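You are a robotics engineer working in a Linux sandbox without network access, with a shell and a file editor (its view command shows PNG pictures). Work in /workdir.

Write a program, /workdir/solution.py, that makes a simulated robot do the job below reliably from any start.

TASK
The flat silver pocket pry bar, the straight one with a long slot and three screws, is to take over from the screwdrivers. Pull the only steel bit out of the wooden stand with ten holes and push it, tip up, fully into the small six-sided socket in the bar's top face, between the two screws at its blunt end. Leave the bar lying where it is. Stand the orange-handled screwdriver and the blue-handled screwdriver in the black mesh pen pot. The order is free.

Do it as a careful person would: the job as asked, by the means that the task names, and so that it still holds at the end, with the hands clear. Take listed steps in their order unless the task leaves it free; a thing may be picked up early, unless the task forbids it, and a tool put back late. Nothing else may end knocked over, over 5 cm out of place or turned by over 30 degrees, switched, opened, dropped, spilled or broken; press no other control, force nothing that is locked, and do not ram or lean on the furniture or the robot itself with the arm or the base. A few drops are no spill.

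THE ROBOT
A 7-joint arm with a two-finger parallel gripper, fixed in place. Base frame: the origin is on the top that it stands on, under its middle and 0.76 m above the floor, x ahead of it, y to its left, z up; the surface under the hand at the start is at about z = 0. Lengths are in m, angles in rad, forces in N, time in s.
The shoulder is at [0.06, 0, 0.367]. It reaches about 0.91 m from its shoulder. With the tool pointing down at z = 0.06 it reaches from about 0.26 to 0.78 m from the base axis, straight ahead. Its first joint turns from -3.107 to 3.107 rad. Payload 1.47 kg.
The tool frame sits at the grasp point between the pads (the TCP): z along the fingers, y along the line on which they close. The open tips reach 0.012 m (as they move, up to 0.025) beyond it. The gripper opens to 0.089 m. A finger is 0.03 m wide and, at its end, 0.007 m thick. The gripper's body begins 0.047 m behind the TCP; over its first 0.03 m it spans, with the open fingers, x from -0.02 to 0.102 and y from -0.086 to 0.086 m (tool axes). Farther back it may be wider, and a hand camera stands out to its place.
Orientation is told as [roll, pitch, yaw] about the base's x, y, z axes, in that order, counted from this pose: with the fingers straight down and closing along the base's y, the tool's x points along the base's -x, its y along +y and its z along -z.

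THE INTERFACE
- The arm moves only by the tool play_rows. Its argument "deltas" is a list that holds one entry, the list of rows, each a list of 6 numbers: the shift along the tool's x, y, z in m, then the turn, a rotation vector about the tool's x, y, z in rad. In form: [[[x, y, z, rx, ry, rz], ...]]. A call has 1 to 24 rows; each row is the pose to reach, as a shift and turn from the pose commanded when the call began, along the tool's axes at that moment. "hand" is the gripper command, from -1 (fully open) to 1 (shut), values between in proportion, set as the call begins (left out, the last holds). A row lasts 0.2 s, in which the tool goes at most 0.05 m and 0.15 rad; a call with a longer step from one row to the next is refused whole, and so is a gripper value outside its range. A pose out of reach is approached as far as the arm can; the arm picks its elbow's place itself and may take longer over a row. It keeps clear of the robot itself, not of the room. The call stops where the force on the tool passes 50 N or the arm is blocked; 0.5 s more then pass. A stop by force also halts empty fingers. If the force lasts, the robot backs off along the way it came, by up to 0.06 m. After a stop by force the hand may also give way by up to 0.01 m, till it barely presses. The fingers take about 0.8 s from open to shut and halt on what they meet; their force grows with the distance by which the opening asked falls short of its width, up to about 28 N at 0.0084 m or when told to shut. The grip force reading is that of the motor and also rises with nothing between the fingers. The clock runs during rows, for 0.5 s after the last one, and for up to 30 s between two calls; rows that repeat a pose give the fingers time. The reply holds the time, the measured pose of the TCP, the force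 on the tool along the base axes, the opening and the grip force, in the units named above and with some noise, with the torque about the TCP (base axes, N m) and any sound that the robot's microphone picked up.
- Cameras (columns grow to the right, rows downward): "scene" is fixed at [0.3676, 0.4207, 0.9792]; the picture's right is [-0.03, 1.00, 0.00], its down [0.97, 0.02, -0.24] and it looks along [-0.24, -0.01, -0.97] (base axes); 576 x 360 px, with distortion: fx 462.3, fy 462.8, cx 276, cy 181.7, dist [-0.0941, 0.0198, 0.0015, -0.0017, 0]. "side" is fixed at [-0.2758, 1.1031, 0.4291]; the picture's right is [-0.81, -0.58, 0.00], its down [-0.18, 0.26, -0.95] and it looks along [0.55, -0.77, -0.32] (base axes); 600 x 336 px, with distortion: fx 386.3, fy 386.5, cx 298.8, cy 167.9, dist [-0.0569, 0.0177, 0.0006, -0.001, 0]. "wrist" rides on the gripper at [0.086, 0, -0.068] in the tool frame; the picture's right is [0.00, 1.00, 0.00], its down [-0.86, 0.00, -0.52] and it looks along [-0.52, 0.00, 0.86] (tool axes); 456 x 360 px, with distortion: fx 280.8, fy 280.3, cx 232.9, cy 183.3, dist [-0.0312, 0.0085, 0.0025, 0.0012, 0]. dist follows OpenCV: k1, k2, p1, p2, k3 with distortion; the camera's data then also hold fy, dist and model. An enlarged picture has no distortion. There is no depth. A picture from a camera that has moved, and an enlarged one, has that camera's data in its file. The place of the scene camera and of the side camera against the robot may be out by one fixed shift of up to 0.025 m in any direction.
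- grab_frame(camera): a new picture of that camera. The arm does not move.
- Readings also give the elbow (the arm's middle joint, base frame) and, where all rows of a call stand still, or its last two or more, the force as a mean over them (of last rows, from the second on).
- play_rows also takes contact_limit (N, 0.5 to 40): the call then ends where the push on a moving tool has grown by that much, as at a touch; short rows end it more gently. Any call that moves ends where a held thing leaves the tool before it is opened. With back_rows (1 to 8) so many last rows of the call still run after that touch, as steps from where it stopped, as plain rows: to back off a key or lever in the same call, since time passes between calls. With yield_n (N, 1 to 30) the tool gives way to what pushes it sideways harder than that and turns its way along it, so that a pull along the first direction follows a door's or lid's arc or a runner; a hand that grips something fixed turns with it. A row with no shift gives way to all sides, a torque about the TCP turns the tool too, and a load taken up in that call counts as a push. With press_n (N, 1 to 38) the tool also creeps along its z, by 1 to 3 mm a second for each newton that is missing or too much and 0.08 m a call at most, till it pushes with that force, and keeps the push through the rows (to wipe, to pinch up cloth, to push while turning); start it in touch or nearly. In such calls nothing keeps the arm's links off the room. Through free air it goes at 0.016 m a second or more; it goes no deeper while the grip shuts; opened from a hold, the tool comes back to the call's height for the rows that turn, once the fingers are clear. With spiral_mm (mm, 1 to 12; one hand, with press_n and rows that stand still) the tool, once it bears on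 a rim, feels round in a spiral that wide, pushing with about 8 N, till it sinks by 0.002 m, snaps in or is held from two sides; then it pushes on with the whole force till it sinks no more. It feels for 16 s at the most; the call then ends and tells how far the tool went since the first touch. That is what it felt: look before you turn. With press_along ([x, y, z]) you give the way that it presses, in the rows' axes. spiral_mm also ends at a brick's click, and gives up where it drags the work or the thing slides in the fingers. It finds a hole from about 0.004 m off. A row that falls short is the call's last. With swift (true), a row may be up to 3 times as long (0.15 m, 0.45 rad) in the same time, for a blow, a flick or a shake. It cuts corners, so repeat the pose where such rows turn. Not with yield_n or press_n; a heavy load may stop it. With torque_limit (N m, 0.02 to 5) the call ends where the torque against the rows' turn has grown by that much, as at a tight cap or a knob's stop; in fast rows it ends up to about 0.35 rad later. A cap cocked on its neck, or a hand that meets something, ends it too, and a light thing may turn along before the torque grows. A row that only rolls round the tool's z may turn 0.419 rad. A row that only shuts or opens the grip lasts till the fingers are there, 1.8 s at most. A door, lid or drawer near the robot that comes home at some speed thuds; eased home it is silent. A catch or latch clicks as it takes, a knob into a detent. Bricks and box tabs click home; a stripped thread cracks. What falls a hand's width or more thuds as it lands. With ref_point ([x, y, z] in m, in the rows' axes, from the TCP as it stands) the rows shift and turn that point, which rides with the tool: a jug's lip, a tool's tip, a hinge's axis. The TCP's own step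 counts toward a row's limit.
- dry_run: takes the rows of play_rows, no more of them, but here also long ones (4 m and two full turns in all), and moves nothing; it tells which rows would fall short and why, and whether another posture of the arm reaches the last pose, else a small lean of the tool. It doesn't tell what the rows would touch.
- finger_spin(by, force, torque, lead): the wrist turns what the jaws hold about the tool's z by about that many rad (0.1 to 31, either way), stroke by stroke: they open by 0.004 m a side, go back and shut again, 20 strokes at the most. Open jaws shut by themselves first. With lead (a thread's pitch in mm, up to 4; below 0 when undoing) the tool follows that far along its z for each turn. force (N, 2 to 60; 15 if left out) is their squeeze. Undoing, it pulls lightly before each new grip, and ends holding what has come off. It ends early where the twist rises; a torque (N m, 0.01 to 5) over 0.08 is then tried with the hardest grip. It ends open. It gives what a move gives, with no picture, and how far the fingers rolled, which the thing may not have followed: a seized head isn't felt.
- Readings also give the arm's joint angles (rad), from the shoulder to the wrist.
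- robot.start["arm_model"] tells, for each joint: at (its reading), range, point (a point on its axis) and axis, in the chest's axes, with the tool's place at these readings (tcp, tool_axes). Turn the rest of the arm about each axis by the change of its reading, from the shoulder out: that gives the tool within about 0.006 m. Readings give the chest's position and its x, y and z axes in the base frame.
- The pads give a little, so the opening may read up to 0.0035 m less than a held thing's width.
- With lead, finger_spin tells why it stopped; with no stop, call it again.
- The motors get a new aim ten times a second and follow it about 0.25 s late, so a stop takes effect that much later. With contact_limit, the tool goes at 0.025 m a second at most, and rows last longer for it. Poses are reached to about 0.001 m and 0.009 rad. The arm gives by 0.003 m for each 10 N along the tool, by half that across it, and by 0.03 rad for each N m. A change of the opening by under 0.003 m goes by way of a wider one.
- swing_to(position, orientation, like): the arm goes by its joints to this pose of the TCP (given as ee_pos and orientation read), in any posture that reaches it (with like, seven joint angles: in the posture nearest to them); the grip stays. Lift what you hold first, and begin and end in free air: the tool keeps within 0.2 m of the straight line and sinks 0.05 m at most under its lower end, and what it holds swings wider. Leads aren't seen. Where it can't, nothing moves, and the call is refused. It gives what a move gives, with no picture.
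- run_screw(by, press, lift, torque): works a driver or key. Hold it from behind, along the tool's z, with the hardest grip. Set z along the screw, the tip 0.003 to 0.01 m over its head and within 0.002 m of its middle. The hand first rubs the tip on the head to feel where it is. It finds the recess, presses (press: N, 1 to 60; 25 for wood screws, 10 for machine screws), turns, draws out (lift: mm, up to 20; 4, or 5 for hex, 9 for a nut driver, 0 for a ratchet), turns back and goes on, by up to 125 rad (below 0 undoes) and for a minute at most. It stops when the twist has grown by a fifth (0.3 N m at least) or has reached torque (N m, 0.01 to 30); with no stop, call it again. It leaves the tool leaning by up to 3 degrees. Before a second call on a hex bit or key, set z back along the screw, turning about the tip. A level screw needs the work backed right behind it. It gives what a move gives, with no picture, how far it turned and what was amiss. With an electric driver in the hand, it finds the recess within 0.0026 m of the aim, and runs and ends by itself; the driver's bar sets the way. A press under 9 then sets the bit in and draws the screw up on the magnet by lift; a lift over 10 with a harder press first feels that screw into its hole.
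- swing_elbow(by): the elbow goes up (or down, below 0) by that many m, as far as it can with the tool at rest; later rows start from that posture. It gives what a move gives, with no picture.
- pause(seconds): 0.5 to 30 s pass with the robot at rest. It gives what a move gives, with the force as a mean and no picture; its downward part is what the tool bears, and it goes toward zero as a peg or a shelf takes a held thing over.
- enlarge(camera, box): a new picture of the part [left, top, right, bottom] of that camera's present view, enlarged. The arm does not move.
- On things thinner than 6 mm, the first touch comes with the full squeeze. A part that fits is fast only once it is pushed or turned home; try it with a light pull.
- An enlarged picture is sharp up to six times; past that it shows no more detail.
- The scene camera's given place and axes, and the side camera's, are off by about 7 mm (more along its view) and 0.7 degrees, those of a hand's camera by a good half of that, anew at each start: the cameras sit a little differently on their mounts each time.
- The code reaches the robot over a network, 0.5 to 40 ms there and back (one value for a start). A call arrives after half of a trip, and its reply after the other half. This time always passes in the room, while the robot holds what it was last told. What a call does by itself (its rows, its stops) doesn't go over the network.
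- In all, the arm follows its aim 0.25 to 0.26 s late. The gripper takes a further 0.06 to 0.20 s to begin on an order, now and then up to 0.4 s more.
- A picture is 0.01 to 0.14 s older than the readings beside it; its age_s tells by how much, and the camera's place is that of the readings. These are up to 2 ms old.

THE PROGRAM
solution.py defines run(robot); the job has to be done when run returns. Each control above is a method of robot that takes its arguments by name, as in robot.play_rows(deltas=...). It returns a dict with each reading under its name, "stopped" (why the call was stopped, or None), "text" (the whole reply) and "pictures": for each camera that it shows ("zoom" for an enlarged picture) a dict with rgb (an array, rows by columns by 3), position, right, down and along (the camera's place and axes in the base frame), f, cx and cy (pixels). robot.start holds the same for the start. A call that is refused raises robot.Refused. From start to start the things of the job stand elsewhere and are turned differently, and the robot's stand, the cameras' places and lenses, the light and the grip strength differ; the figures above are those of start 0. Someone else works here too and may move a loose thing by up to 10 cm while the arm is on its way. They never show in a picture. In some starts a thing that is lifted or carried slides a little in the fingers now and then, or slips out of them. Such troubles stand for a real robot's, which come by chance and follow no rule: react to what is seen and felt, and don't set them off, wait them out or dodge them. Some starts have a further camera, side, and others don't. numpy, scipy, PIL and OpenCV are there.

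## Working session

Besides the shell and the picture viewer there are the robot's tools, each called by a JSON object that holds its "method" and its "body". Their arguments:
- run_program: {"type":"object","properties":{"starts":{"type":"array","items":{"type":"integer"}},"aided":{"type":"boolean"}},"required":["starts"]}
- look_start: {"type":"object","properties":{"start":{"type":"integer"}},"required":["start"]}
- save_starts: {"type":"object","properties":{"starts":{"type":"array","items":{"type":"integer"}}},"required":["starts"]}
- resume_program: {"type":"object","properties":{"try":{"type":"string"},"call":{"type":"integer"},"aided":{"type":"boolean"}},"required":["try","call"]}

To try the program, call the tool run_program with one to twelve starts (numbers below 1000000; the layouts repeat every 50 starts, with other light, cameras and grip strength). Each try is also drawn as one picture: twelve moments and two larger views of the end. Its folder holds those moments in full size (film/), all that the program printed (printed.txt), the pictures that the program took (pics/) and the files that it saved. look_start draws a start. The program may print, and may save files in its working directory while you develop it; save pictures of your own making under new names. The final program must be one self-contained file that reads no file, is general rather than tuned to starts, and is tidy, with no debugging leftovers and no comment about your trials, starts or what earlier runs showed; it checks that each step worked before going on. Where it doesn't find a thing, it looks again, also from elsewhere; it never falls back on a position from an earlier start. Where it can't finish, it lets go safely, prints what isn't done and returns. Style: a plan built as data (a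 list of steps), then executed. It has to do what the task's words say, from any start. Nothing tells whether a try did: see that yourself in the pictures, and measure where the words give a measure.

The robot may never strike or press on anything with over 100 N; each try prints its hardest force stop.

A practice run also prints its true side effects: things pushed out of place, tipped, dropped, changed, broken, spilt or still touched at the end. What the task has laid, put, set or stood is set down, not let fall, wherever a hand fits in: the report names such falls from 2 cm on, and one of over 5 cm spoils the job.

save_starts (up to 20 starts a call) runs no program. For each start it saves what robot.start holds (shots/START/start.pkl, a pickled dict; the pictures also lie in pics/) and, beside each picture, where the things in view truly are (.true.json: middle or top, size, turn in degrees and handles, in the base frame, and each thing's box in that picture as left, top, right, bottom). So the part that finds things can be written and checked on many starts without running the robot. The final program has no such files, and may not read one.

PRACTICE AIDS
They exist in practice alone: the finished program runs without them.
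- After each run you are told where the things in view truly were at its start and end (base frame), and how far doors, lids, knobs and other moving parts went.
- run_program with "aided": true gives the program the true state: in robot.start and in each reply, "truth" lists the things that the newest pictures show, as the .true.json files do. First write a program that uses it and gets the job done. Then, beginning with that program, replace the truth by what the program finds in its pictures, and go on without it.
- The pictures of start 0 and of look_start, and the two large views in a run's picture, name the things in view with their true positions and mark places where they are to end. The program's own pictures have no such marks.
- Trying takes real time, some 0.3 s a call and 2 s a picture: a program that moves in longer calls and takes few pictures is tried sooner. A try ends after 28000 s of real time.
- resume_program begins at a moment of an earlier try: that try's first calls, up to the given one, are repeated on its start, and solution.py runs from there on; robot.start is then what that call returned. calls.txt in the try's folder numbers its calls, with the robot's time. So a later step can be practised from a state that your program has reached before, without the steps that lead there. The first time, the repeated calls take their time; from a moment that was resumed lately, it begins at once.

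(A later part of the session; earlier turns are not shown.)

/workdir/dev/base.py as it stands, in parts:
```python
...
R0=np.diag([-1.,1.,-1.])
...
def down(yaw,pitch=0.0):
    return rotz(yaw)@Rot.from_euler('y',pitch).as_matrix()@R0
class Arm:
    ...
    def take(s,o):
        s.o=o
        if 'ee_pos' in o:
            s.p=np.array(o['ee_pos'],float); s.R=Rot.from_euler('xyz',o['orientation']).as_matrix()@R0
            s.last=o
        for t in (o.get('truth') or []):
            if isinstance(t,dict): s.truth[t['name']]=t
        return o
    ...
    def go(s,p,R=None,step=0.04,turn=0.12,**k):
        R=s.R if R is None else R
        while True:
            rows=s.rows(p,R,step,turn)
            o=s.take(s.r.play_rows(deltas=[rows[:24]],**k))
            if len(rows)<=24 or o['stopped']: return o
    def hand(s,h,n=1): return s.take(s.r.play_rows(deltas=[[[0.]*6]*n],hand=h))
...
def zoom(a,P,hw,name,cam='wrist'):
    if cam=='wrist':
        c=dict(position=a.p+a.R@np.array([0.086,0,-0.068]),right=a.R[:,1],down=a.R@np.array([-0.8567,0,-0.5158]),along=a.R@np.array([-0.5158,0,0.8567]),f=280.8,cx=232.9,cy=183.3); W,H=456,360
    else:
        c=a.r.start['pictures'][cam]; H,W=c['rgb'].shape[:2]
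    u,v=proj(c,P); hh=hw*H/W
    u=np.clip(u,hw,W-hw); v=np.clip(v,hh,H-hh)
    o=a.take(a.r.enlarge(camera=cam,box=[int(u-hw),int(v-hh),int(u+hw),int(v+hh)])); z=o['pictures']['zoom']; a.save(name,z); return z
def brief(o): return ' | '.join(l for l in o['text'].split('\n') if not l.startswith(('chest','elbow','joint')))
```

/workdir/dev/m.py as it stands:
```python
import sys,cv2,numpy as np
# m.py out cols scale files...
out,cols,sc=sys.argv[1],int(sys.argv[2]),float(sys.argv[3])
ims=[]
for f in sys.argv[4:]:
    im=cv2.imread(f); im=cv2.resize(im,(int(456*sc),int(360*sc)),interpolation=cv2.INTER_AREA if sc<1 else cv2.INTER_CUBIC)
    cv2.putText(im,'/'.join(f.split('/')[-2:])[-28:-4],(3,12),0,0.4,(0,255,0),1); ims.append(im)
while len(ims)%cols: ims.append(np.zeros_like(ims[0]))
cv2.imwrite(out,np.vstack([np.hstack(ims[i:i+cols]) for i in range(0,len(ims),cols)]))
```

{"method": "run_program", "body": {"starts": [0], "aided": true}}

```text
start 0: the program ran to its end; ended at 56 s after 48 calls; force stops 0; side effects: none; picture: runs/004_start0/film.png
truly, at the start (base frame, m): size fifteen star bit middle [0.081, 0.4, 0.023], turned 0.0 degrees; pry bar side socket top [0.217, 0.603, 0.003], turned -92.0 degrees; cross screwdriver middle [0.149, 0.638, 0.011], turned 81.0 degrees; pen pot middle [0.306, 0.411, 0.049], turned 83.0 degrees; flat screwdriver middle [0.318, 0.696, 0.011], turned 60.0 degrees; bit stand middle [0.094, 0.4, 0.01], turned -90.0 degrees; cross bit middle [0.214, 0.526, 0.006], turned -92.0 degrees; pry bar cover plate middle [0.216, 0.562, 0.008], turned -92.0 degrees; pocket pry bar middle [0.215, 0.55, 0.004], turned -92.0 degrees; flat bit middle [0.216, 0.561, 0.006], turned -92.0 degrees
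truly, at the end (base frame, m): size fifteen star bit middle [0.217, 0.603, 0.015], turned -20.0 degrees; pry bar side socket top [0.217, 0.603, 0.003], turned -90.0 degrees; cross screwdriver middle [0.149, 0.638, 0.011], turned 81.0 degrees; pen pot middle [0.306, 0.411, 0.049], turned 83.0 degrees; flat screwdriver middle [0.318, 0.696, 0.011], turned 60.0 degrees; socket-end screw middle [0.217, 0.612, 0.007], turned -90.0 degrees; notch screw middle [0.217, 0.587, 0.007], turned -90.0 degrees; pry bar cover plate middle [0.216, 0.563, 0.008], turned -90.0 degrees; flat bit middle [0.216, 0.562, 0.006], turned -90.0 degrees; pocket pry bar middle [0.216, 0.551, 0.004], turned -90.0 degrees; cross bit middle [0.216, 0.527, 0.006], turned -90.0 degrees; tip-end screw middle [0.216, 0.502, 0.007], turned -90.0 degrees; bit stand middle [0.094, 0.4, 0.01], turned -90.0 degrees; bunch of keys middle [0.504, 0.59, 0.003], turned -60.0 degrees; wristwatch middle [0.484, 0.41, 0.005], turned -93.0 degrees; wallet middle [0.534, 0.72, 0.009], turned -83.0 degrees
 0.3] | wrist_torque: [-0.03, 0.0, -0.01] | opening: 0.0266 | gripper_force: 0.1 | stopped in row 5: the force on the tool changed by as much as was asked; the commanded pose now lies on the row's line, as far along as the tool got
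hand 0.1 clock: 20.6 | ee_pos: [0.0493, 0.5495, 0.0322] | orientation: [0.0, 0.003, -0.003] | wrist_force: [0.7, 0.4, -0.4] | mean force: [-0.03, -0.04, -0.01] | wrist_torque: [0.0, 0.01, -0.01] | opening: 0.0401 | gripper_force: 0.0
touch 0.1 clock: 22.3 | ee_pos: [0.0496, 0.5496, 0.0242] | orientation: [0.0, 0.003, -0.002] | wrist_force: [-0.3, 0.6, 0.3] | wrist_torque: [0.0, 0.02, -0.01] | opening: 0.0401 | gripper_force: 0.2 | stopped in row 6: the force on the tool changed by as much as was asked; the commanded pose now lies on the row's line, as far along as the tool got
grip clock: 33.6 | ee_pos: [0.0811, 0.3995, 0.0458] | orientation: [0.002, 0.003, -0.002] | wrist_force: [-0.1, 0.6, -0.5] | mean force: [0.09, 0.04, -0.05] | wrist_torque: [-0.01, -0.02, -0.03] | opening: 0.0056 | gripper_force: 26.3
lift clock: 36.2 | ee_pos: [0.0812, 0.3998, 0.066] | orientation: [0.002, 0.003, -0.002] | wrist_force: [-0.1, -0.2, 0.4] | wrist_torque: [0.0, -0.02, 0.02] | opening: 0.0056 | gripper_force: 26.6
touch clock: 42.1 | ee_pos: [0.2168, 0.6035, 0.0452] | orientation: [0.002, 0.0, -0.035] | wrist_force: [-0.1, -0.1, -0.2] | wrist_torque: [0.03, 0.03, -0.02] | opening: 0.0056 | gripper_force: 27.1 | stopped in row 8: the force on the tool changed by as much as was asked; the commanded pose now lies on the row's line, as far along as the tool got
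spiral clock: 51.5 | ee_pos: [0.2164, 0.6021, 0.0379] | orientation: [-0.004, 0.0, -0.019] | wrist_force: [-1.0, -1.4, 1.2] | mean force: [-0.03, -0.88, 7.77] | wrist_torque: [0.0, -0.03, 0.0] | opening: 0.0056 | gripper_force: 27.1 | the tool went since the first touch: [-0.0007, -0.0014, -0.0074] | stopped in row 10: it sank and bears again, or is held from two sides; the commanded pose is now the measured one
{'name': 'size fifteen star bit', 'centre': [0.217, 0.602, 0.015], 'size': [0.025, 0.007, 0.006], 'yaw': 12.0, 'tilt': 90, 'foot_top_z': [0.003, 0.028]} {'name': 'pocket pry bar', 'centre': [0.216, 0.549, 0.004], 'size': [0.156, 0.018, 0.007], 'yaw': -90.0, 'tilt': 0, 'foot_top_z': [0.0, 0.007]}
clock: 53.0 | ee_pos: [0.2164, 0.6032, 0.0395] | orientation: [0.0, 0.0, -0.019] | wrist_force: [0.2, -0.5, -1.1] | wrist_torque: [0.07, -0.02, 0.0] | opening: 0.0056 | gripper_force: 26.9
```

```bash
cd /workdir; d=runs/004_start0; grep -E "^(hand|touch)" $d/printed.txt | cut -c1-200 | head -8;  python3 dev/m.py dev/v.png 3 1 $d/bit[0-8].png; python3 dev/m.py dev/v2.png 3 1 $d/pot_*.png
```

```text
hand 1.0 clock: 8.7 | ee_pos: [0.0492, 0.549, 0.0333] | orientation: [0.0, 0.005, -0.003] | wrist_force: [-0.3, -0.6, 0.6] | mean force: [-0.19, 0.06, 0.21] | wrist_torque: [0.02, 0.01, -0.01] | openi
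touch 1.0 clock: 10.5 | ee_pos: [0.0491, 0.5511, 0.0246] | orientation: [0.0, 0.003, -0.003] | wrist_force: [0.9, -0.4, 0.5] | wrist_torque: [-0.01, -0.02, -0.02] | opening: 0.0 | gripper_force: 21.8 
hand 0.75 clock: 12.8 | ee_pos: [0.0501, 0.55, 0.0312] | orientation: [0.0, 0.005, -0.003] | wrist_force: [0.3, 0.3, 0.7] | mean force: [-0.01, -0.09, -0.02] | wrist_torque: [0.02, 0.0, 0.0] | opening
touch 0.75 clock: 14.3 | ee_pos: [0.0488, 0.5496, 0.0253] | orientation: [0.0, 0.003, -0.003] | wrist_force: [-0.2, 0.5, 0.6] | wrist_torque: [-0.02, -0.02, 0.0] | opening: 0.0106 | gripper_force: 0.1
hand 0.4 clock: 16.6 | ee_pos: [0.0502, 0.5501, 0.0318] | orientation: [0.0, 0.003, -0.003] | wrist_force: [0.6, -0.7, 0.0] | mean force: [0.03, 0.34, -0.04] | wrist_torque: [0.02, 0.01, 0.0] | openin
touch 0.4 clock: 18.3 | ee_pos: [0.0509, 0.5506, 0.0251] | orientation: [0.0, 0.003, -0.003] | wrist_force: [0.6, -0.5, 0.3] | wrist_torque: [-0.03, 0.0, -0.01] | opening: 0.0266 | gripper_force: 0.1 
hand 0.1 clock: 20.6 | ee_pos: [0.0493, 0.5495, 0.0322] | orientation: [0.0, 0.003, -0.003] | wrist_force: [0.7, 0.4, -0.4] | mean force: [-0.03, -0.04, -0.01] | wrist_torque: [0.0, 0.01, -0.01] | ope
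touch 0.1 clock: 22.3 | ee_pos: [0.0496, 0.5496, 0.0242] | orientation: [0.0, 0.003, -0.002] | wrist_force: [-0.3, 0.6, 0.3] | wrist_torque: [0.0, 0.02, -0.01] | opening: 0.0401 | gripper_force: 0.2 |
```

View /workdir/dev/v.png

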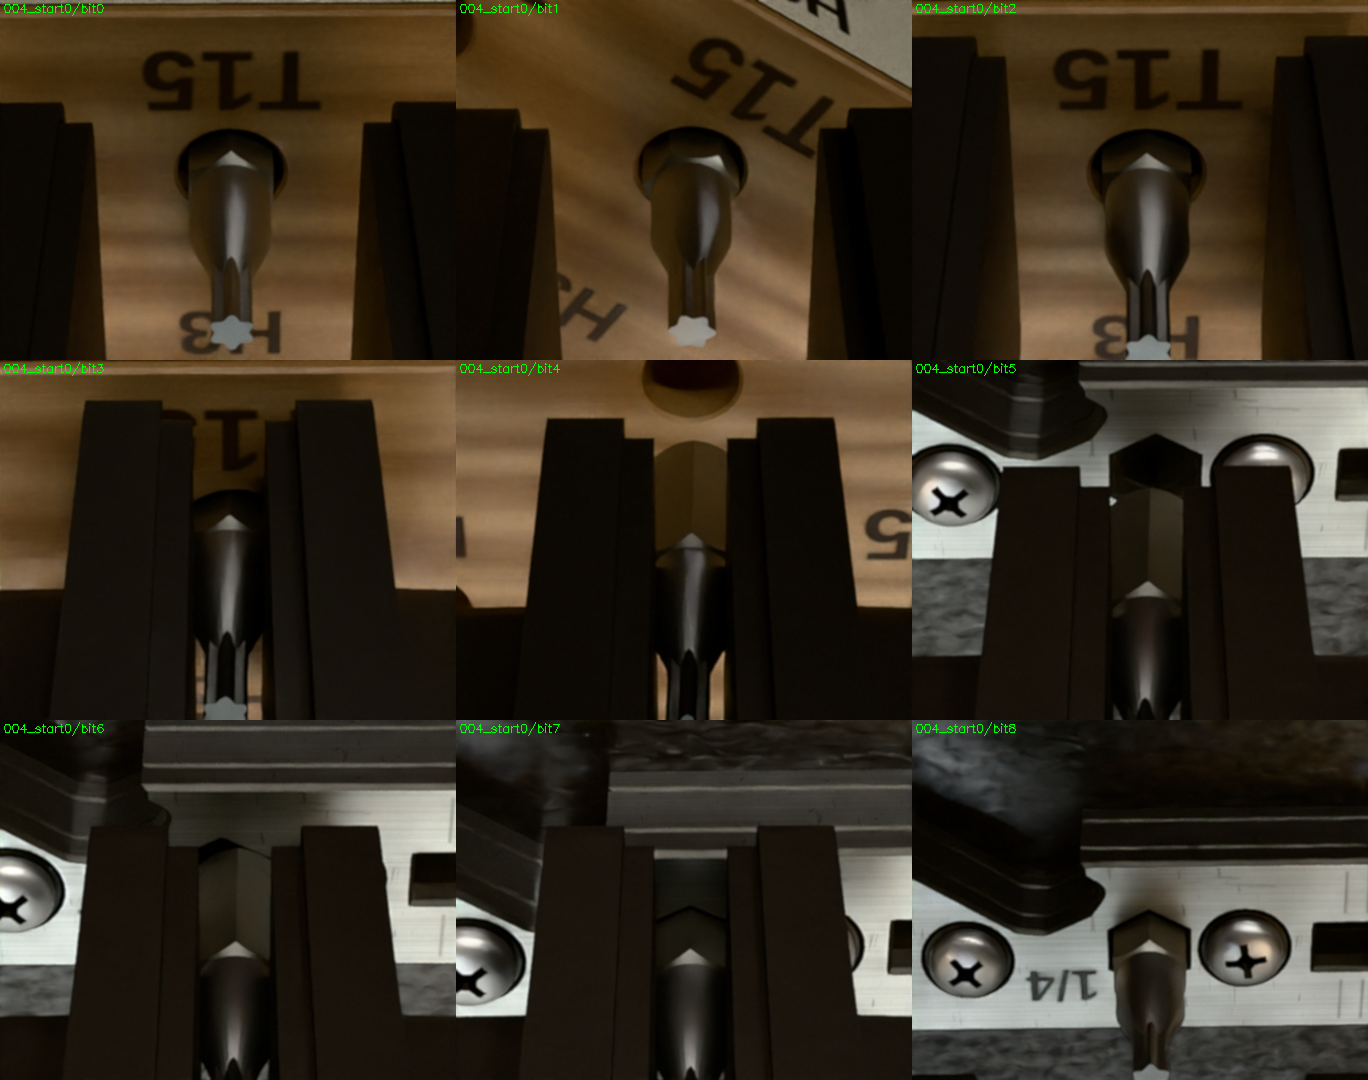

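View /workdir/dev/v2.png

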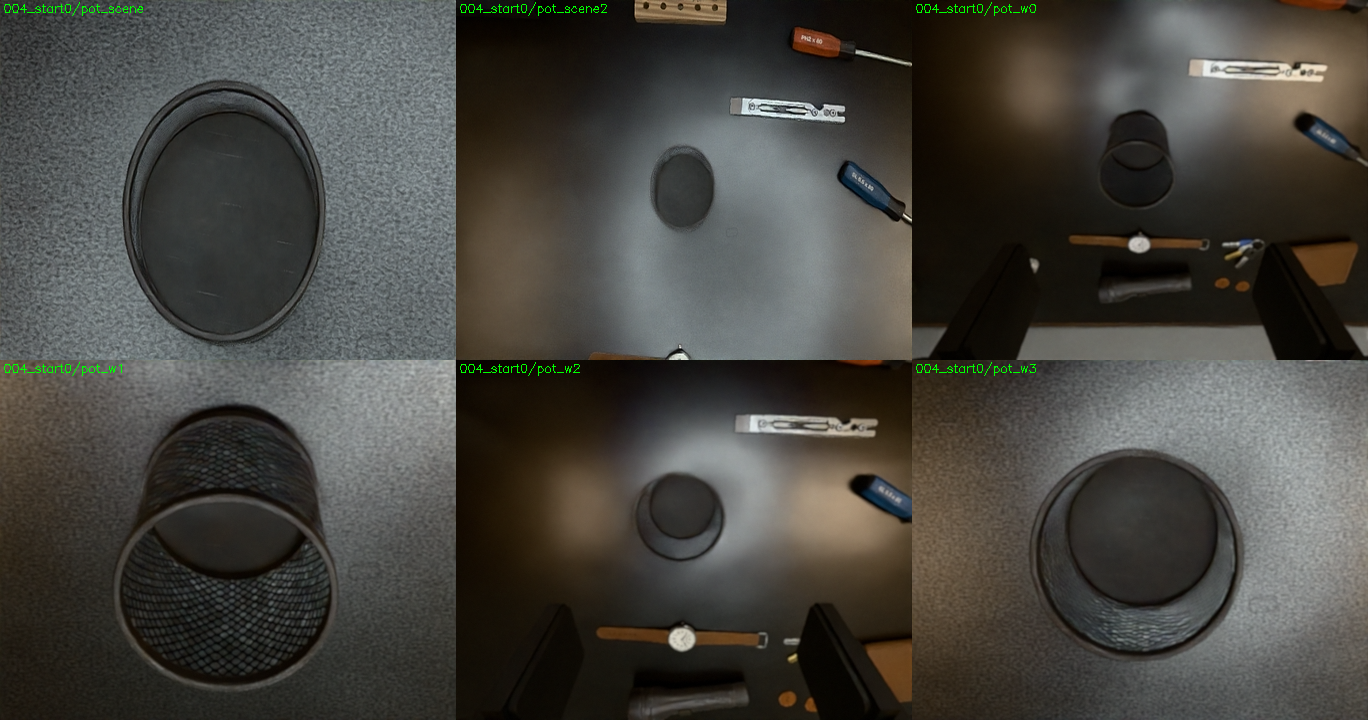

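```bash
cd /workdir; cat > dev/ex3.py <<'E'
def run(robot):
    a=Arm(robot); T=a.truth
    pot=np.array(T['pen pot']['centre']); Z=np.array([0,0,1.])
    th=np.radians(30)
    for name,az,off in (('cross screwdriver',np.radians(20),0.008),('flat screwdriver',np.radians(100),-0.012)):
        s=T[name]; y=np.radians(s['yaw']); t=np.array([np.cos(y),np.sin(y),0]); c=np.array(s['centre']); c[2]=0.0115
        z=-np.cos(th)*Z+np.sin(th)*t; x=np.cos(th)*t+np.sin(th)*Z; R=np.c_[x,np.cross(z,x),z]
        g=c+t*(0.086-0.140); p=g-z*0.0225
        a.go([a.p[0],a.p[1],0.25]); 
        o=a.take(robot.swing_to(position=list(p+[0,0,0.2]),orientation=list(Rot.from_matrix(R@R0.T).as_euler('xyz')))); print(o['text'])
        a.go(p+[0,0,0.03],R,hand=0.0); a.go(p+[0,0,0.03],R); o=a.go(p-[0,0,0.005],R,step=0.005,contact_limit=3); print('touch',brief(o),p)
        a.go(a.p+[0,0,0.001],R); o=a.hand(1,5); print('grip',brief(o)); zoom(a,a.p,228,name[:4]+'0')
        tip_t=a.R.T@(c+t*0.086-a.p); t_t=a.R.T@t
        o=a.take(robot.pause(seconds=5)); 
        a.go(a.p+[0,0,0.22],step=0.02); o=a.take(robot.pause(seconds=10)); print('held',brief(o)); zoom(a,a.p,228,name[:4]+'1'); print(T[name])
        A=np.array([np.cos(az),np.sin(az),0]); B=np.cross(Z,A)
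        def pose(tip,lam):
            d=-np.sin(lam)*A-np.cos(lam)*Z; b=np.pi/2-th-lam
            z=np.sin(b)*A-np.cos(b)*Z; x=-np.cos(b)*A-np.sin(b)*Z; R=np.c_[x,np.cross(z,x),z]
            return tip-R@tip_t,R
        f=np.array([pot[0],pot[1],0.0])+B*off
        lam=np.radians(28)
        p,R=pose(f+A*0.018+Z*0.13,lam)
        o=a.take(robot.swing_to(position=list(p),orientation=list(Rot.from_matrix(R@R0.T).as_euler('xyz')))); print(o['text'])
        a.go(*pose(f+A*0.018+Z*0.10,lam),step=0.02); zoom(a,a.p,228,name[:4]+'2')
        o=a.go(*pose(f-A*0.028+Z*0.015,lam),step=0.01,contact_limit=4); print('in',brief(o))
        o=a.go(*pose(f-A*0.028-Z*0.002,lam),step=0.002,contact_limit=2); print('floor',brief(o),a.p+a.R@tip_t); zoom(a,a.p,228,name[:4]+'3'); print(T[name])
        a.hand(0.1,5); a.go(a.p-a.R[:,2]*0.06,step=0.01);  a.take(robot.pause(seconds=3)); zoom(a,a.p,228,name[:4]+'4'); print(T[name],T['pen pot'])
        a.go(a.p+[0,0,0.1])
    a.go([0.1,0.5,0.33]); zoom(a,pot+[0,0,0.04],60,'end_scene',cam='scene'); zoom(a,pot+[0,0,0.04],70,'end_side',cam='side')
E
cat dev/base.py dev/ex3.py > solution.py
```

```text
(no output)
```

{"method": "run_program", "body": {"starts": [0], "aided": true}}

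```text
start 0: the program ran to its end; ended at 98 s after 49 calls; force stops 0; side effects: none; picture: runs/005_start0/film.png
truly, at the start (base frame, m): size fifteen star bit middle [0.081, 0.4, 0.023], turned 0.0 degrees; pry bar side socket top [0.217, 0.603, 0.003], turned -92.0 degrees; cross screwdriver middle [0.149, 0.638, 0.011], turned 81.0 degrees; pen pot middle [0.306, 0.411, 0.049], turned 83.0 degrees; flat screwdriver middle [0.318, 0.696, 0.011], turned 60.0 degrees; bit stand middle [0.094, 0.4, 0.01], turned -90.0 degrees; cross bit middle [0.214, 0.526, 0.006], turned -92.0 degrees; pry bar cover plate middle [0.216, 0.562, 0.008], turned -92.0 degrees; pocket pry bar middle [0.215, 0.55, 0.004], turned -92.0 degrees; flat bit middle [0.216, 0.561, 0.006], turned -92.0 degrees
truly, at the end (base frame, m): pry bar side socket top [0.217, 0.603, 0.003], turned -92.0 degrees; cross screwdriver middle [0.321, 0.42, 0.078], turned -169.0 degrees; pen pot middle [0.312, 0.416, 0.049], turned 72.0 degrees; flat screwdriver middle [0.31, 0.703, 0.011], turned 48.0 degrees; bit stand middle [0.094, 0.4, 0.01], turned -90.0 degrees; cross bit middle [0.214, 0.526, 0.006], turned -92.0 degrees; pry bar cover plate middle [0.216, 0.562, 0.008], turned -92.0 degrees; flat bit middle [0.216, 0.561, 0.006], turned -92.0 degrees; pocket pry bar middle [0.215, 0.55, 0.004], turned -92.0 degrees; socket-end screw middle [0.217, 0.611, 0.007], turned -92.0 degrees
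-0.3]
wrist_torque: [0.0, 0.0, 0.03]
opening: 0.0396
gripper_force: 0.1
joint angles: [1.798, 0.63, -0.597, 1.794, 0.534, 0.337, -0.129]
elbow: [0.0393, 0.2112, 0.5776]
chest position: [0.0002, -0.0, 0.3669]
chest axes: [[1.0, 0.0001, 0.0], [-0.0001, 1.0, 0.0], [0.0, 0.0, 1.0]]
touch clock: 56.3 | ee_pos: [0.2859, 0.6393, 0.028] | orientation: [0.001, 0.522, -2.096] | wrist_force: [0.6, 0.1, 0.2] | wrist_torque: [0.02, 0.01, -0.03] | opening: 0.0447 | gripper_force: 0.4 | stopped in row 7: the force on the tool changed by as much as was asked; the commanded pose now lies on the row's line, as far along as the tool got [0.285375   0.63949184 0.03098557]
grip clock: 59.0 | ee_pos: [0.2861, 0.6393, 0.0292] | orientation: [0.002, 0.524, -2.096] | wrist_force: [-0.2, -0.5, 1.7] | mean force: [-0.2, 0.27, 0.69] | wrist_torque: [0.02, -0.02, 0.0] | opening: 0.0259 | gripper_force: 27.5
held clock: 76.9 | ee_pos: [0.2867, 0.6385, 0.1389] | orientation: [0.002, 0.522, -2.096] | wrist_force: [-0.6, -0.1, 0.4] | mean force: [0.0, -0.06, -0.01] | wrist_torque: [-0.02, 0.0, -0.01] | opening: 0.0 | gripper_force: 20.8
{'name': 'flat screwdriver', 'centre': [0.31, 0.703, 0.011], 'size': [0.172, 0.026, 0.023], 'yaw': 48.0, 'tilt': 120, 'foot_top_z': [-0.006, 0.028]}
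clock: 79.8
ee_pos: [0.3039, 0.4848, 0.2722]
orientation: [0.0, -0.558, 1.747]
wrist_force: [-0.9, 0.5, -0.2]
wrist_torque: [-0.02, 0.0, 0.01]
opening: 0.0
gripper_force: 21.2
joint angles: [1.37, 0.11, -0.342, 2.224, 0.852, 0.529, 1.744]
elbow: [0.0947, 0.0749, 0.6518]
chest position: [0.0002, -0.0, 0.3669]
chest axes: [[1.0, 0.0, 0.0], [0.0, 1.0, 0.0], [0.0, 0.0, 1.0]]
in clock: 85.3 | ee_pos: [0.3123, 0.44, 0.1569] | orientation: [0.0, -0.56, 1.747] | wrist_force: [0.2, 0.1, 0.4] | wrist_torque: [-0.02, -0.04, -0.01] | opening: 0.0 | gripper_force: 21.3
floor clock: 87.7 | ee_pos: [0.312, 0.4397, 0.1396] | orientation: [0.002, -0.553, 1.738] | wrist_force: [-0.5, -0.2, -0.4] | wrist_torque: [0.0, -0.06, 0.01] | opening: 0.0 | gripper_force: 20.7 [ 0.32227408  0.38463289 -0.00179686]
{'name': 'flat screwdriver', 'centre': [0.31, 0.703, 0.011], 'size': [0.172, 0.026, 0.023], 'yaw': 48.0, 'tilt': 120, 'foot_top_z': [-0.006, 0.028]}
{'name': 'flat screwdriver', 'centre': [0.31, 0.703, 0.011], 'size': [0.172, 0.026, 0.023], 'yaw': 48.0, 'tilt': 120, 'foot_top_z': [-0.006, 0.028]} {'name': 'pen pot', 'centre': [0.312, 0.416, 0.049], 'size': [0.08, 0.08, 0.098], 'yaw': 72.0, 'tilt': 0, 'foot_top_z': [0.0, 0.098]}
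```

```bash
cd /workdir; d=runs/005_start0; grep -E "^(grip|touch|held|in |floor|\{)" $d/printed.txt | sed 's/the force on the tool.*got//' | cut -c1-330 | head -9; grep -A12 -E "^(held)" $d/printed.txt | grep -vE "^(chest|wrist|elbow|open|grip)" | tail -9| cut -c1-200; tail -22 $d/calls.txt | tr '\n' ';'; python3 dev/m.py dev/v.png 4 0.8 $d/cros[0-4].png $d/flat[0-4].png $d/end_*.png
```

```text
gripper_force: 0.1
touch clock: 7.9 | ee_pos: [0.1373, 0.5729, 0.0281] | orientation: [-0.002, 0.524, -1.728] | wrist_force: [0.5, -0.5, 0.2] | wrist_torque: [-0.02, -0.01, -0.01] | opening: 0.0437 | gripper_force: 0.1 | stopped in row 7:  [0.13879265 0.57355334 0.03098557]
grip clock: 10.9 | ee_pos: [0.1377, 0.5731, 0.0296] | orientation: [-0.002, 0.525, -1.728] | wrist_force: [-1.1, -0.1, 2.9] | mean force: [-0.43, -0.11, 1.76] | wrist_torque: [0.03, 0.01, -0.04] | opening: 0.026 | gripper_force: 28.1
held clock: 29.7 | ee_pos: [0.1361, 0.5726, 0.2487] | orientation: [0.0, 0.524, -1.728] | wrist_force: [-0.5, 0.7, -0.5] | mean force: [0.07, 0.0, -0.66] | wrist_torque: [-0.05, -0.02, 0.01] | opening: 0.026 | gripper_force: 27.6
{'name': 'cross screwdriver', 'centre': [0.147, 0.638, 0.23], 'size': [0.172, 0.026, 0.023], 'yaw': 81.0, 'tilt': 0, 'foot_top_z': [0.219, 0.242]}
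gripper_force: 28.0
in clock: 38.0 | ee_pos: [0.3291, 0.4258, 0.1575] | orientation: [0.0, -0.557, 0.352] | wrist_force: [0.2, -0.4, -0.6] | wrist_torque: [0.0, -0.04, -0.02] | opening: 0.026 | gripper_force: 28.0
floor clock: 40.0 | ee_pos: [0.3302, 0.4271, 0.1481] | orientation: [0.0, -0.555, 0.352] | wrist_force: [-1.1, 0.5, 1.0] | wrist_torque: [-0.09, 0.1, 0.01] | opening: 0.026 | gripper_force: 27.7 | stopped in row 8:  [0.277588   0.40902541 0.00562891]
{'name': 'cross screwdriver', 'centre': [0.317, 0.422, 0.081], 'size': [0.172, 0.026, 0.023], 'yaw': -160.0, 'tilt': 63, 'foot_top_z': [-0.001, 0.163]}
orientation: [0.0, -0.559, 0.348]
joint angles: [0.794, 0.098, 0.227, 2.239, -0.826, 0.494, -1.794]
--
held clock: 76.9 | ee_pos: [0.2867, 0.6385, 0.1389] | orientation: [0.002, 0.522, -2.096] | wrist_force: [-0.6, -0.1, 0.4] | mean force: [0.0, -0.06, -0.01] | wrist_torque: [-0.02, 0.0, -0.01] | openi
{'name': 'flat screwdriver', 'centre': [0.31, 0.703, 0.011], 'size': [0.172, 0.026, 0.023], 'yaw': 48.0, 'tilt': 120, 'foot_top_z': [-0.006, 0.028]}
clock: 79.8
ee_pos: [0.3039, 0.4848, 0.2722]
orientation: [0.0, -0.558, 1.747]
joint angles: [1.37, 0.11, -0.342, 2.224, 0.852, 0.529, 1.744]
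28 56.3 s play_rows;29 57.0 s play_rows;30 59.0 s play_rows;31 59.0 s enlarge;32 64.5 s pause;33 66.4 s play_rows;34 76.9 s pause;35 77.0 s enlarge;36 79.8 s swing_to;37 80.8 s play_rows;38 80.8 s enlarge;39 85.3 s play_rows;40 87.7 s play_rows;41 87.7 s enlarge;42 89.8 s play_rows;43 91.8 s play_rows;44 95.3 s pause;45 95.3 s enlarge;46 96.4 s play_rows;47 98.2 s play_rows;48 98.2 s enlarge;49 98.2 s enlarge;
```

View /workdir/dev/v.png

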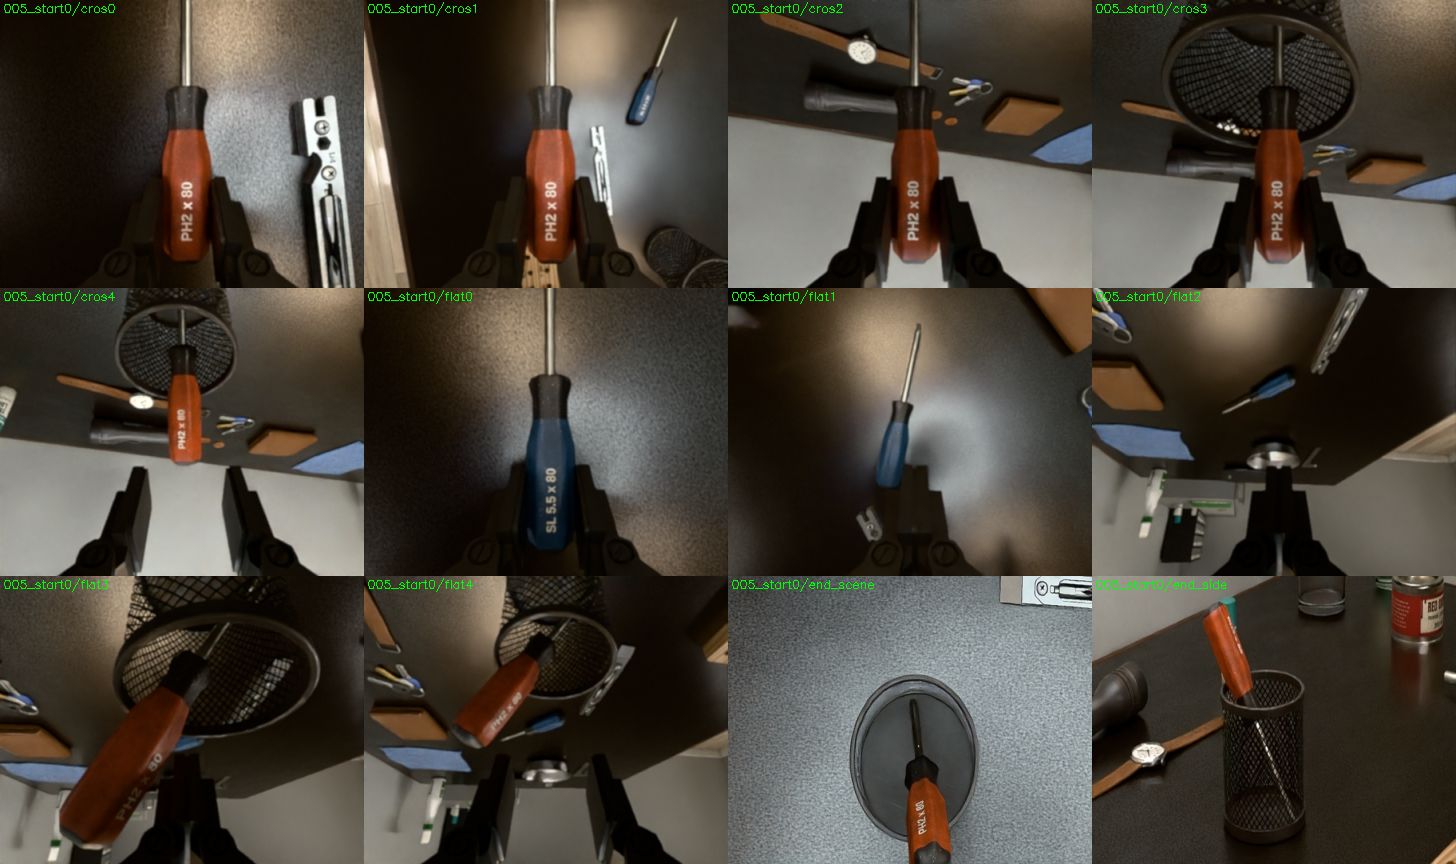

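```bash
cd /workdir; d=runs/005_start0; grep -E "^\{" $d/printed.txt | cut -c1-330 | sed -n 3p; python3 - <<'E'
import pickle,numpy as np,cv2
# where is the mast and the robot's plate?  triangulate from several starts' scene pictures
import sys
def proj(c,P):
    d=np.asarray(P)-c['position']; x,y=(d@c['right'])/(d@c['along']),(d@c['down'])/(d@c['along'])
    r2=x*x+y*y;k=c['dist'];g=1+k[0]*r2+k[1]*r2*r2
    return np.array([c['cx']+c['f']*x*g,c['cy']+c['f']*y*g])
obs={0:(162,70),7:(995-576,967-720),10:(1003-576,1355-1080),21:(55,1207-1080),22:(1000-576,1310-1080),26:(1393-1152,62),28:(752-576,443-360),30:(393,1030-720),33:(1465-1152,1415-1080),34:(618-576,1193-1080),19:(742-576,968-720),12:(87,128)}
from scipy.optimize import least_squares
cs={s:pickle.load(open(f'shots/{s}/start.pkl','rb'))['pictures']['scene'] for s in obs}
r=least_squares(lambda P:np.concatenate([proj(cs[s],P)-obs[s] for s in obs]),[0,0.1,0.1]); print(r.x,np.round(r.fun))
# ortho views at plate height
ims=[]
for s in (0,10,21,28,33,34,5,14):
    c=pickle.load(open(f'shots/{s}/start.pkl','rb'))['pictures']['scene']
    X,Y=np.meshgrid(np.arange(-0.35,0.35,0.002),np.arange(0.35,-0.35,-0.002))
    P=np.stack([X,Y,0*X+r.x[2]],-1); uv=proj(c,P).astype(np.float32)
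    im=cv2.remap(c['rgb'][...,::-1].copy(),uv[0],uv[1],1); im=(255*(im/255.)**0.55).astype(np.uint8)
    for k in range(-3,4):
        cv2.line(im,(175+50*k,0),(175+50*k,350),(0,120,0)); cv2.line(im,(0,175+50*k),(350,175+50*k),(0,120,0))
    ims.append(im)
cv2.imwrite('dev/v.png',np.vstack([np.hstack(ims[:4]),np.hstack(ims[4:])]))
E
```

```text
{'name': 'cross screwdriver', 'centre': [0.314, 0.418, 0.077], 'size': [0.172, 0.026, 0.023], 'yaw': -158.0, 'tilt': 59, 'foot_top_z': [-0.003, 0.157]} {'name': 'pen pot', 'centre': [0.306, 0.411, 0.049], 'size': [0.08, 0.08, 0.098], 'yaw': 83.0, 'tilt': 0, 'foot_top_z': [0.0, 0.098]}
[-0.11014511  0.19640382  0.05841782] [ 18.   1. -12.   7.  -1.  -1.  34.  -7. -12.   5.   5.  18.  16.   6.
 -10.  -5. 135.   2.   7.   7.  14. -11.  15.  -4.]
```

View /workdir/dev/v.png

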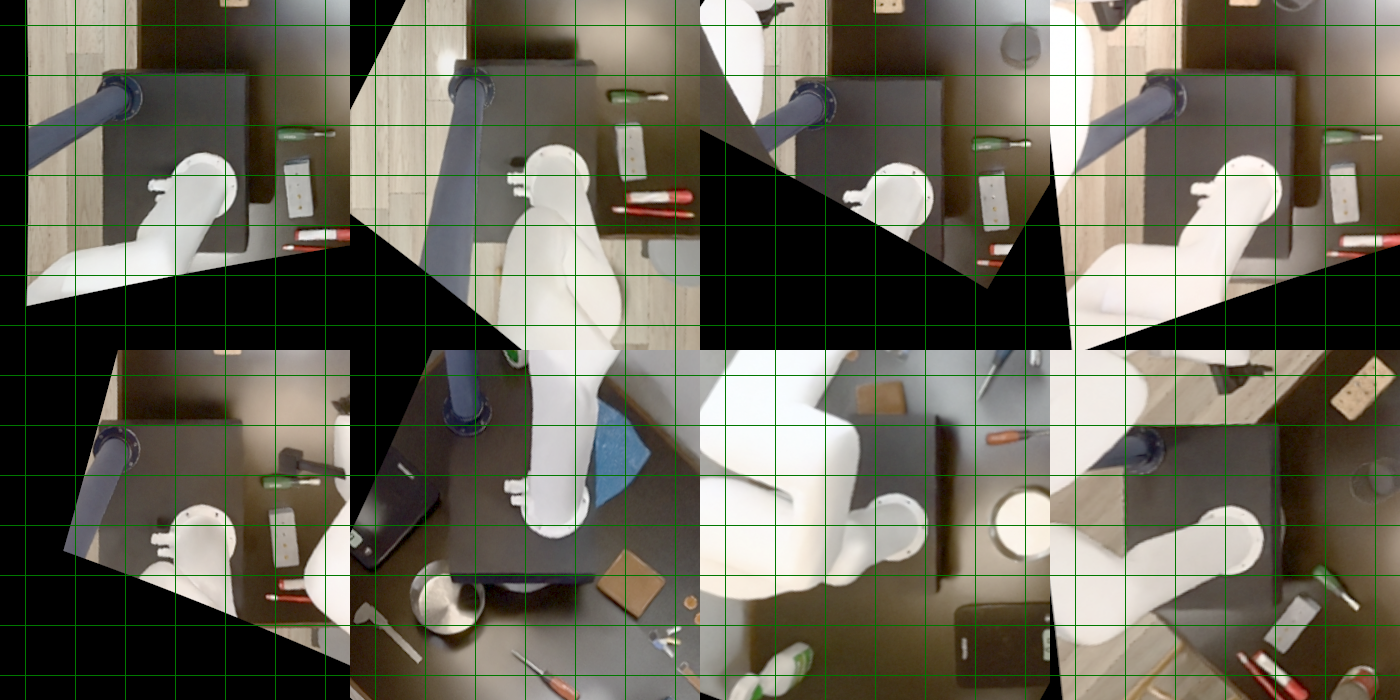

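```bash
cd /workdir; mkdir -p src; cat > src/10_geometry.py <<'E'
UP = np.array([0.0, 0.0, 1.0])
TOOL_DOWN = np.diag([-1.0, 1.0, -1.0])


def unit(v):
    return v / np.linalg.norm(v, axis=-1, keepdims=True)


def heading(angle):
    """Level unit vector(s) at an angle from the base's x."""
    return np.stack([np.cos(angle), np.sin(angle), np.zeros_like(angle)], -1)


def bearing(v):
    return np.arctan2(v[..., 1], v[..., 0])


def wrap(angle, period=2 * np.pi):
    return (angle + period / 2) % period - period / 2


def turn(axis, angle):
    return Rotation.from_rotvec(np.asarray(axis) * np.asarray(angle)[..., None]).as_matrix()


def pose(position, axes):
    T = np.eye(4)
    T[:3, :3], T[:3, 3] = axes, position
    return T


def frame(position, x, z):
    return pose(position, np.c_[x, np.cross(z, x), z])


def shifted(T, by):
    return pose(T[:3, 3] + by, T[:3, :3])


def carry(T, points):
    """Points given in the frame(s) T, expressed in the frame that T is given in."""
    return np.asarray(points) @ np.swapaxes(T[..., :3, :3], -1, -2) + (T[..., None, :3, 3] if T.ndim > 2 else T[:3, 3])


def upright(position, yaw):
    """Tool pose with the fingers straight down."""
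    return pose(position, turn(UP, yaw) @ TOOL_DOWN)


class Kinematics:
    """Batched forward and inverse kinematics, built from the robot's own arm model."""

    def __init__(self, start):
        model = start["arm_model"]
        chest = pose(start["chest position"], np.array(start["chest axes"]).T)
        self.zero = np.array(model["at"])
        self.low, self.high = np.array(model["range"]).T
        self.points = carry(chest, model["point"])
        self.axes = unit(np.array(model["axis"]) @ chest[:3, :3].T)
        self.tool = chest @ pose(model["tcp"], Rotation.from_matrix(np.array(model["tool_axes"]).T).as_matrix())
        self.shoulder = self.points[1]

    def forward(self, q):
        """Tool poses, joint points and joint axes for joint angles of shape (n, 7)."""
        R, p = np.tile(np.eye(3), (len(q), 1, 1)), np.zeros((len(q), 3))
        points, axes = [], []
        for j in range(7):
            points.append(R @ self.points[j] + p)
            axes.append(R @ self.axes[j])
            R = R @ turn(self.axes[j], q[:, j] - self.zero[j])
            p = points[j] - R @ self.points[j]
        T = np.tile(np.eye(4), (len(q), 1, 1))
        T[:, :3, :3], T[:, :3, 3] = R @ self.tool[:3, :3], R @ self.tool[:3, 3] + p
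        return T, np.stack(points, 1), np.stack(axes, 1)

    def solve(self, targets, q=None, rounds=30):
        """Joint angles for tool poses (n, 4, 4) and whether each is met; elbow up unless seeds are given."""
        fresh = q is None
        if fresh:
            q = np.tile([0.0, 0.5, 0.0, 1.7, 0.0, 0.9, 0.0], (len(targets), 1))
            q[:, 0] = bearing(targets[:, :3, 3] - 0.2 * targets[:, :3, 2] - self.shoulder)
            spin = np.swapaxes(self.forward(q)[0][:, :3, :3], 1, 2) @ targets[:, :3, :3]
            q[:, 6] = np.arctan2(spin[:, 1, 0] - spin[:, 0, 1], spin[:, 0, 0] + spin[:, 1, 1])
        for i in range(rounds + 1):
            T, points, axes = self.forward(q)
            twist = Rotation.from_matrix(targets[:, :3, :3] @ np.swapaxes(T[:, :3, :3], 1, 2)).as_rotvec()
            error = np.c_[targets[:, :3, 3] - T[:, :3, 3], 0.3 * twist]
            if i == rounds:
                break
            J = np.swapaxes(np.concatenate([np.cross(axes, T[:, None, :3, 3] - points), 0.3 * axes], 2), 1, 2)
            inverse = np.swapaxes(J, 1, 2) @ np.linalg.inv(J @ np.swapaxes(J, 1, 2) + 3e-4 * np.eye(6))
            drift = np.zeros_like(q)
            if fresh and i < rounds - 8:
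                drift[:, [2, 4]] = -q[:, [2, 4]] * [0.25, 0.1]
            step = drift + (inverse @ (error - (J @ drift[..., None])[..., 0])[..., None])[..., 0]
            q = q + step / np.maximum(1, np.abs(step).max(1, keepdims=True) / 0.4)
            if fresh:
                q[:, 6] = wrap(q[:, 6])
            q[:, :6] = np.clip(q[:, :6], self.low[:6] + 0.05, self.high[:6] - 0.05)
            q[:, 3] = np.maximum(q[:, 3], STRETCHED)
        inside = (q[:, 6] > self.low[6] + 0.1) & (q[:, 6] < self.high[6] - 0.1)
        return q, inside & (np.linalg.norm(error, axis=1) < 0.001)
E
cat > src/00_head.py <<'E'
import numpy as np
import cv2
from scipy import ndimage
from scipy.optimize import least_squares
from scipy.spatial import cKDTree
from scipy.spatial.transform import Rotation
STRETCHED = 0.45
E
cat > dev/tr.py <<'E'
import json,glob,pickle,numpy as np
def truth(s):
    T={}
    for f in glob.glob(f'/workdir/shots/{s}/pics/*.true.json'):
        for t in json.load(open(f))['things']: T[t['name']]=t
    return T
def start(s): return pickle.load(open(f'/workdir/shots/{s}/start.pkl','rb'))
E
cat > dev/t1.py <<'E'
import sys,time; sys.path.insert(0,'dev'); from tr import *
exec(open('src/00_head.py').read()+open('src/10_geometry.py').read())
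K=Kinematics(start(0))
T,_,_=K.forward(np.array([[1.798, 0.63, -0.597, 1.794, 0.534, 0.337, -0.129],[1.098, 1.337, 0.176, 0.346, 0.323, 1.684, -1.979],[1.044, 1.176, 0.099, 1.038, 0.41, 1.213, -2.248],[1.37, 0.11, -0.342, 2.224, 0.852, 0.529, 1.744]]))
print(T[:,:3,3].round(4),'expect .2379 .6527 .1973 / .2555 .604 .0528 / .3039 .4848 .2722')
for q4 in (0,0.1,0.2,0.3,0.35,0.45,0.6,0.8):
    _,P,_=K.forward(np.array([[0,0,0,q4,0,0,0.]])); print(q4,np.linalg.norm(P[0,5]-P[0,1]).round(4),end='; ')
print()
for s in range(35):
    tr=truth(s); line=f'{s:2d} '
    for n in ('cross screwdriver','flat screwdriver'):
        c=np.array(tr[n]['centre']); t=heading(np.radians(tr[n]['yaw']))
        cand=[];lab=[]
        for along in (0.14,0.11,0.085,0.05,0.02):
          for th in (-45,-30,-15,0,10,20,30,40):
            for ph in (0,-15,15,-30,30,-45,45):
                a=np.radians(th); z=-np.cos(a)*UP+np.sin(a)*t; x=np.cos(a)*t+np.sin(a)*UP; Q=turn(t,np.radians(ph)); z=Q@z;x=Q@x
                g=c+t*(0.086-along)
                cand.append(frame(g-0.02*z,x,z)); lab.append((along,th,ph))
        t0=time.time(); q,ok=K.solve(np.array(cand)); lab=np.array(lab)
        d=ok&(lab[:,0]==0.14)&(lab[:,1]>=10)
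        r=np.linalg.norm((c-t*0.054-K.shoulder)[:2])
        best=min([(abs(l[2]),abs(l[1]-30),l[1]) for l in lab[d]],default=None)
        line+=f'| r={r:.2f} rel={np.degrees(wrap(bearing(t)-bearing(c-K.shoulder))):4.0f} '+(f'roll {best[0]:.0f} th {best[2]:.0f}' if best else 'RELOC '+str([tuple(map(float,l)) for l in sorted(lab[ok].tolist(),key=lambda l:abs(l[1])+2*abs(l[2]))[:3]]))+' '
    print(line)
print(time.time()-t0)
E
python3 dev/t1.py
```

```text
[[0.2851 0.64   0.2307]
 [0.2385 0.6525 0.1968]
 [0.2562 0.6041 0.0531]
 [0.3037 0.4848 0.2718]] expect .2379 .6527 .1973 / .2555 .604 .0528 / .3039 .4848 .2722
0 0.636; 0.1 0.6416; 0.2 0.6456; 0.3 0.6481; 0.35 0.6487; 0.45 0.6487; 0.6 0.6456; 0.8 0.636; 
 0 | r=0.59 rel=  -1 roll 0 th 30 | r=0.69 rel= -10 roll 0 th 30 
 1 | r=0.53 rel=  90 roll 0 th 30 | r=0.58 rel=  27 roll 0 th 30 
 2 | r=0.77 rel=-174 RELOC [(0.14, -30.0, 0.0), (0.11, -30.0, 0.0), (0.085, -30.0, 0.0)] | r=0.73 rel=   8 roll 0 th 30 
 3 | r=0.70 rel=-159 RELOC [(0.14, 0.0, 0.0), (0.11, 0.0, 0.0), (0.085, 0.0, 0.0)] | r=0.50 rel=  62 roll 0 th 30 
 4 | r=0.50 rel=-165 roll 0 th 10 | r=0.80 rel=-153 RELOC [(0.02, 0.0, 0.0), (0.085, -15.0, 0.0), (0.05, -15.0, 0.0)] 
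 5 | r=0.25 rel= -30 roll 0 th 20 | r=0.42 rel=-179 roll 15 th 30 
 6 | r=0.64 rel=  84 roll 0 th 30 | r=0.60 rel= -15 roll 0 th 30 
 7 | r=0.65 rel= -91 roll 0 th 30 | r=0.67 rel=  36 roll 0 th 30 
 8 | r=0.66 rel=  68 roll 0 th 30 | r=0.56 rel= 169 roll 15 th 30 
 9 | r=0.75 rel= 177 RELOC [(0.085, 0.0, 15.0), (0.05, 0.0, -15.0), (0.05, 0.0, 15.0)] | r=0.44 rel=  14 roll 0 th 30 
10 | r=0.76 rel= -36 roll 0 th 30 | r=0.61 rel=  16 roll 0 th 30 
11 | r=0.77 rel=  86 roll 15 th 20 | r=0.74 rel= 153 RELOC [(0.11, 0.0, 0.0), (0.085, 0.0, 0.0), (0.05, 0.0, 0.0)] 
12 | r=0.64 rel=   1 roll 0 th 30 | r=0.54 rel=  96 roll 0 th 30 
13 | r=0.68 rel=  65 roll 0 th 30 | r=0.63 rel=-167 roll 15 th 10 
14 | r=0.64 rel= -83 roll 0 th 30 | r=0.55 rel=-130 roll 0 th 30 
15 | r=0.61 rel= -89 roll 0 th 30 | r=0.67 rel=  73 roll 0 th 30 
16 | r=0.70 rel=  79 roll 0 th 30 | r=0.70 rel=  27 roll 0 th 30 
17 | r=0.68 rel=  52 roll 0 th 30 | r=0.64 rel= 123 roll 0 th 20 
18 | r=0.76 rel= -43 roll 0 th 30 | r=0.79 rel= 174 RELOC [(0.05, 0.0, 15.0), (0.02, 0.0, 15.0), (0.11, -15.0, 15.0)] 
19 | r=0.65 rel= -91 roll 0 th 30 | r=0.72 rel= 175 RELOC [(0.11, 0.0, 15.0), (0.085, 0.0, 15.0), (0.05, 0.0, 15.0)] 
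20 | r=0.69 rel= -30 roll 0 th 30 | r=0.39 rel=  38 roll 0 th 30 
21 | r=0.73 rel=-117 roll 15 th 10 | r=0.53 rel= 156 roll 0 th 30 
22 | r=0.66 rel=  74 roll 0 th 30 | r=0.43 rel=-168 roll 15 th 30 
23 | r=0.80 rel=-113 roll 45 th 10 | r=0.57 rel=  43 roll 0 th 30 
24 | r=0.29 rel= -17 roll 0 th 30 | r=0.58 rel= -18 roll 0 th 30 
25 | r=0.77 rel=-123 roll 30 th 10 | r=0.46 rel=  18 roll 0 th 30 
26 | r=0.74 rel=  86 roll 15 th 30 | r=0.61 rel=  28 roll 0 th 30 
27 | r=0.66 rel= 106 roll 0 th 20 | r=0.75 rel= -70 roll 15 th 30 
28 | r=0.74 rel= 123 roll 15 th 10 | r=0.71 rel=  21 roll 0 th 30 
29 | r=0.75 rel= -40 roll 0 th 30 | r=0.59 rel=  99 roll 0 th 30 
30 | r=0.84 rel= 177 RELOC [(0.05, -15.0, 15.0), (0.02, -15.0, -15.0), (0.02, -15.0, 15.0)] | r=0.77 rel=  -9 roll 0 th 30 
31 | r=0.68 rel= -37 roll 0 th 30 | r=0.40 rel=  29 roll 0 th 30 
32 | r=0.65 rel= 112 roll 0 th 20 | r=0.44 rel=  33 roll 0 th 30 
33 | r=0.85 rel= 108 RELOC [(0.05, 0.0, -30.0), (0.02, 0.0, -30.0), (0.02, 10.0, -30.0)] | r=0.60 rel= -68 roll 0 th 30 
34 | r=0.32 rel=-124 roll 0 th 30 | r=0.44 rel=  10 roll 0 th 30 
0.21177244186401367
```

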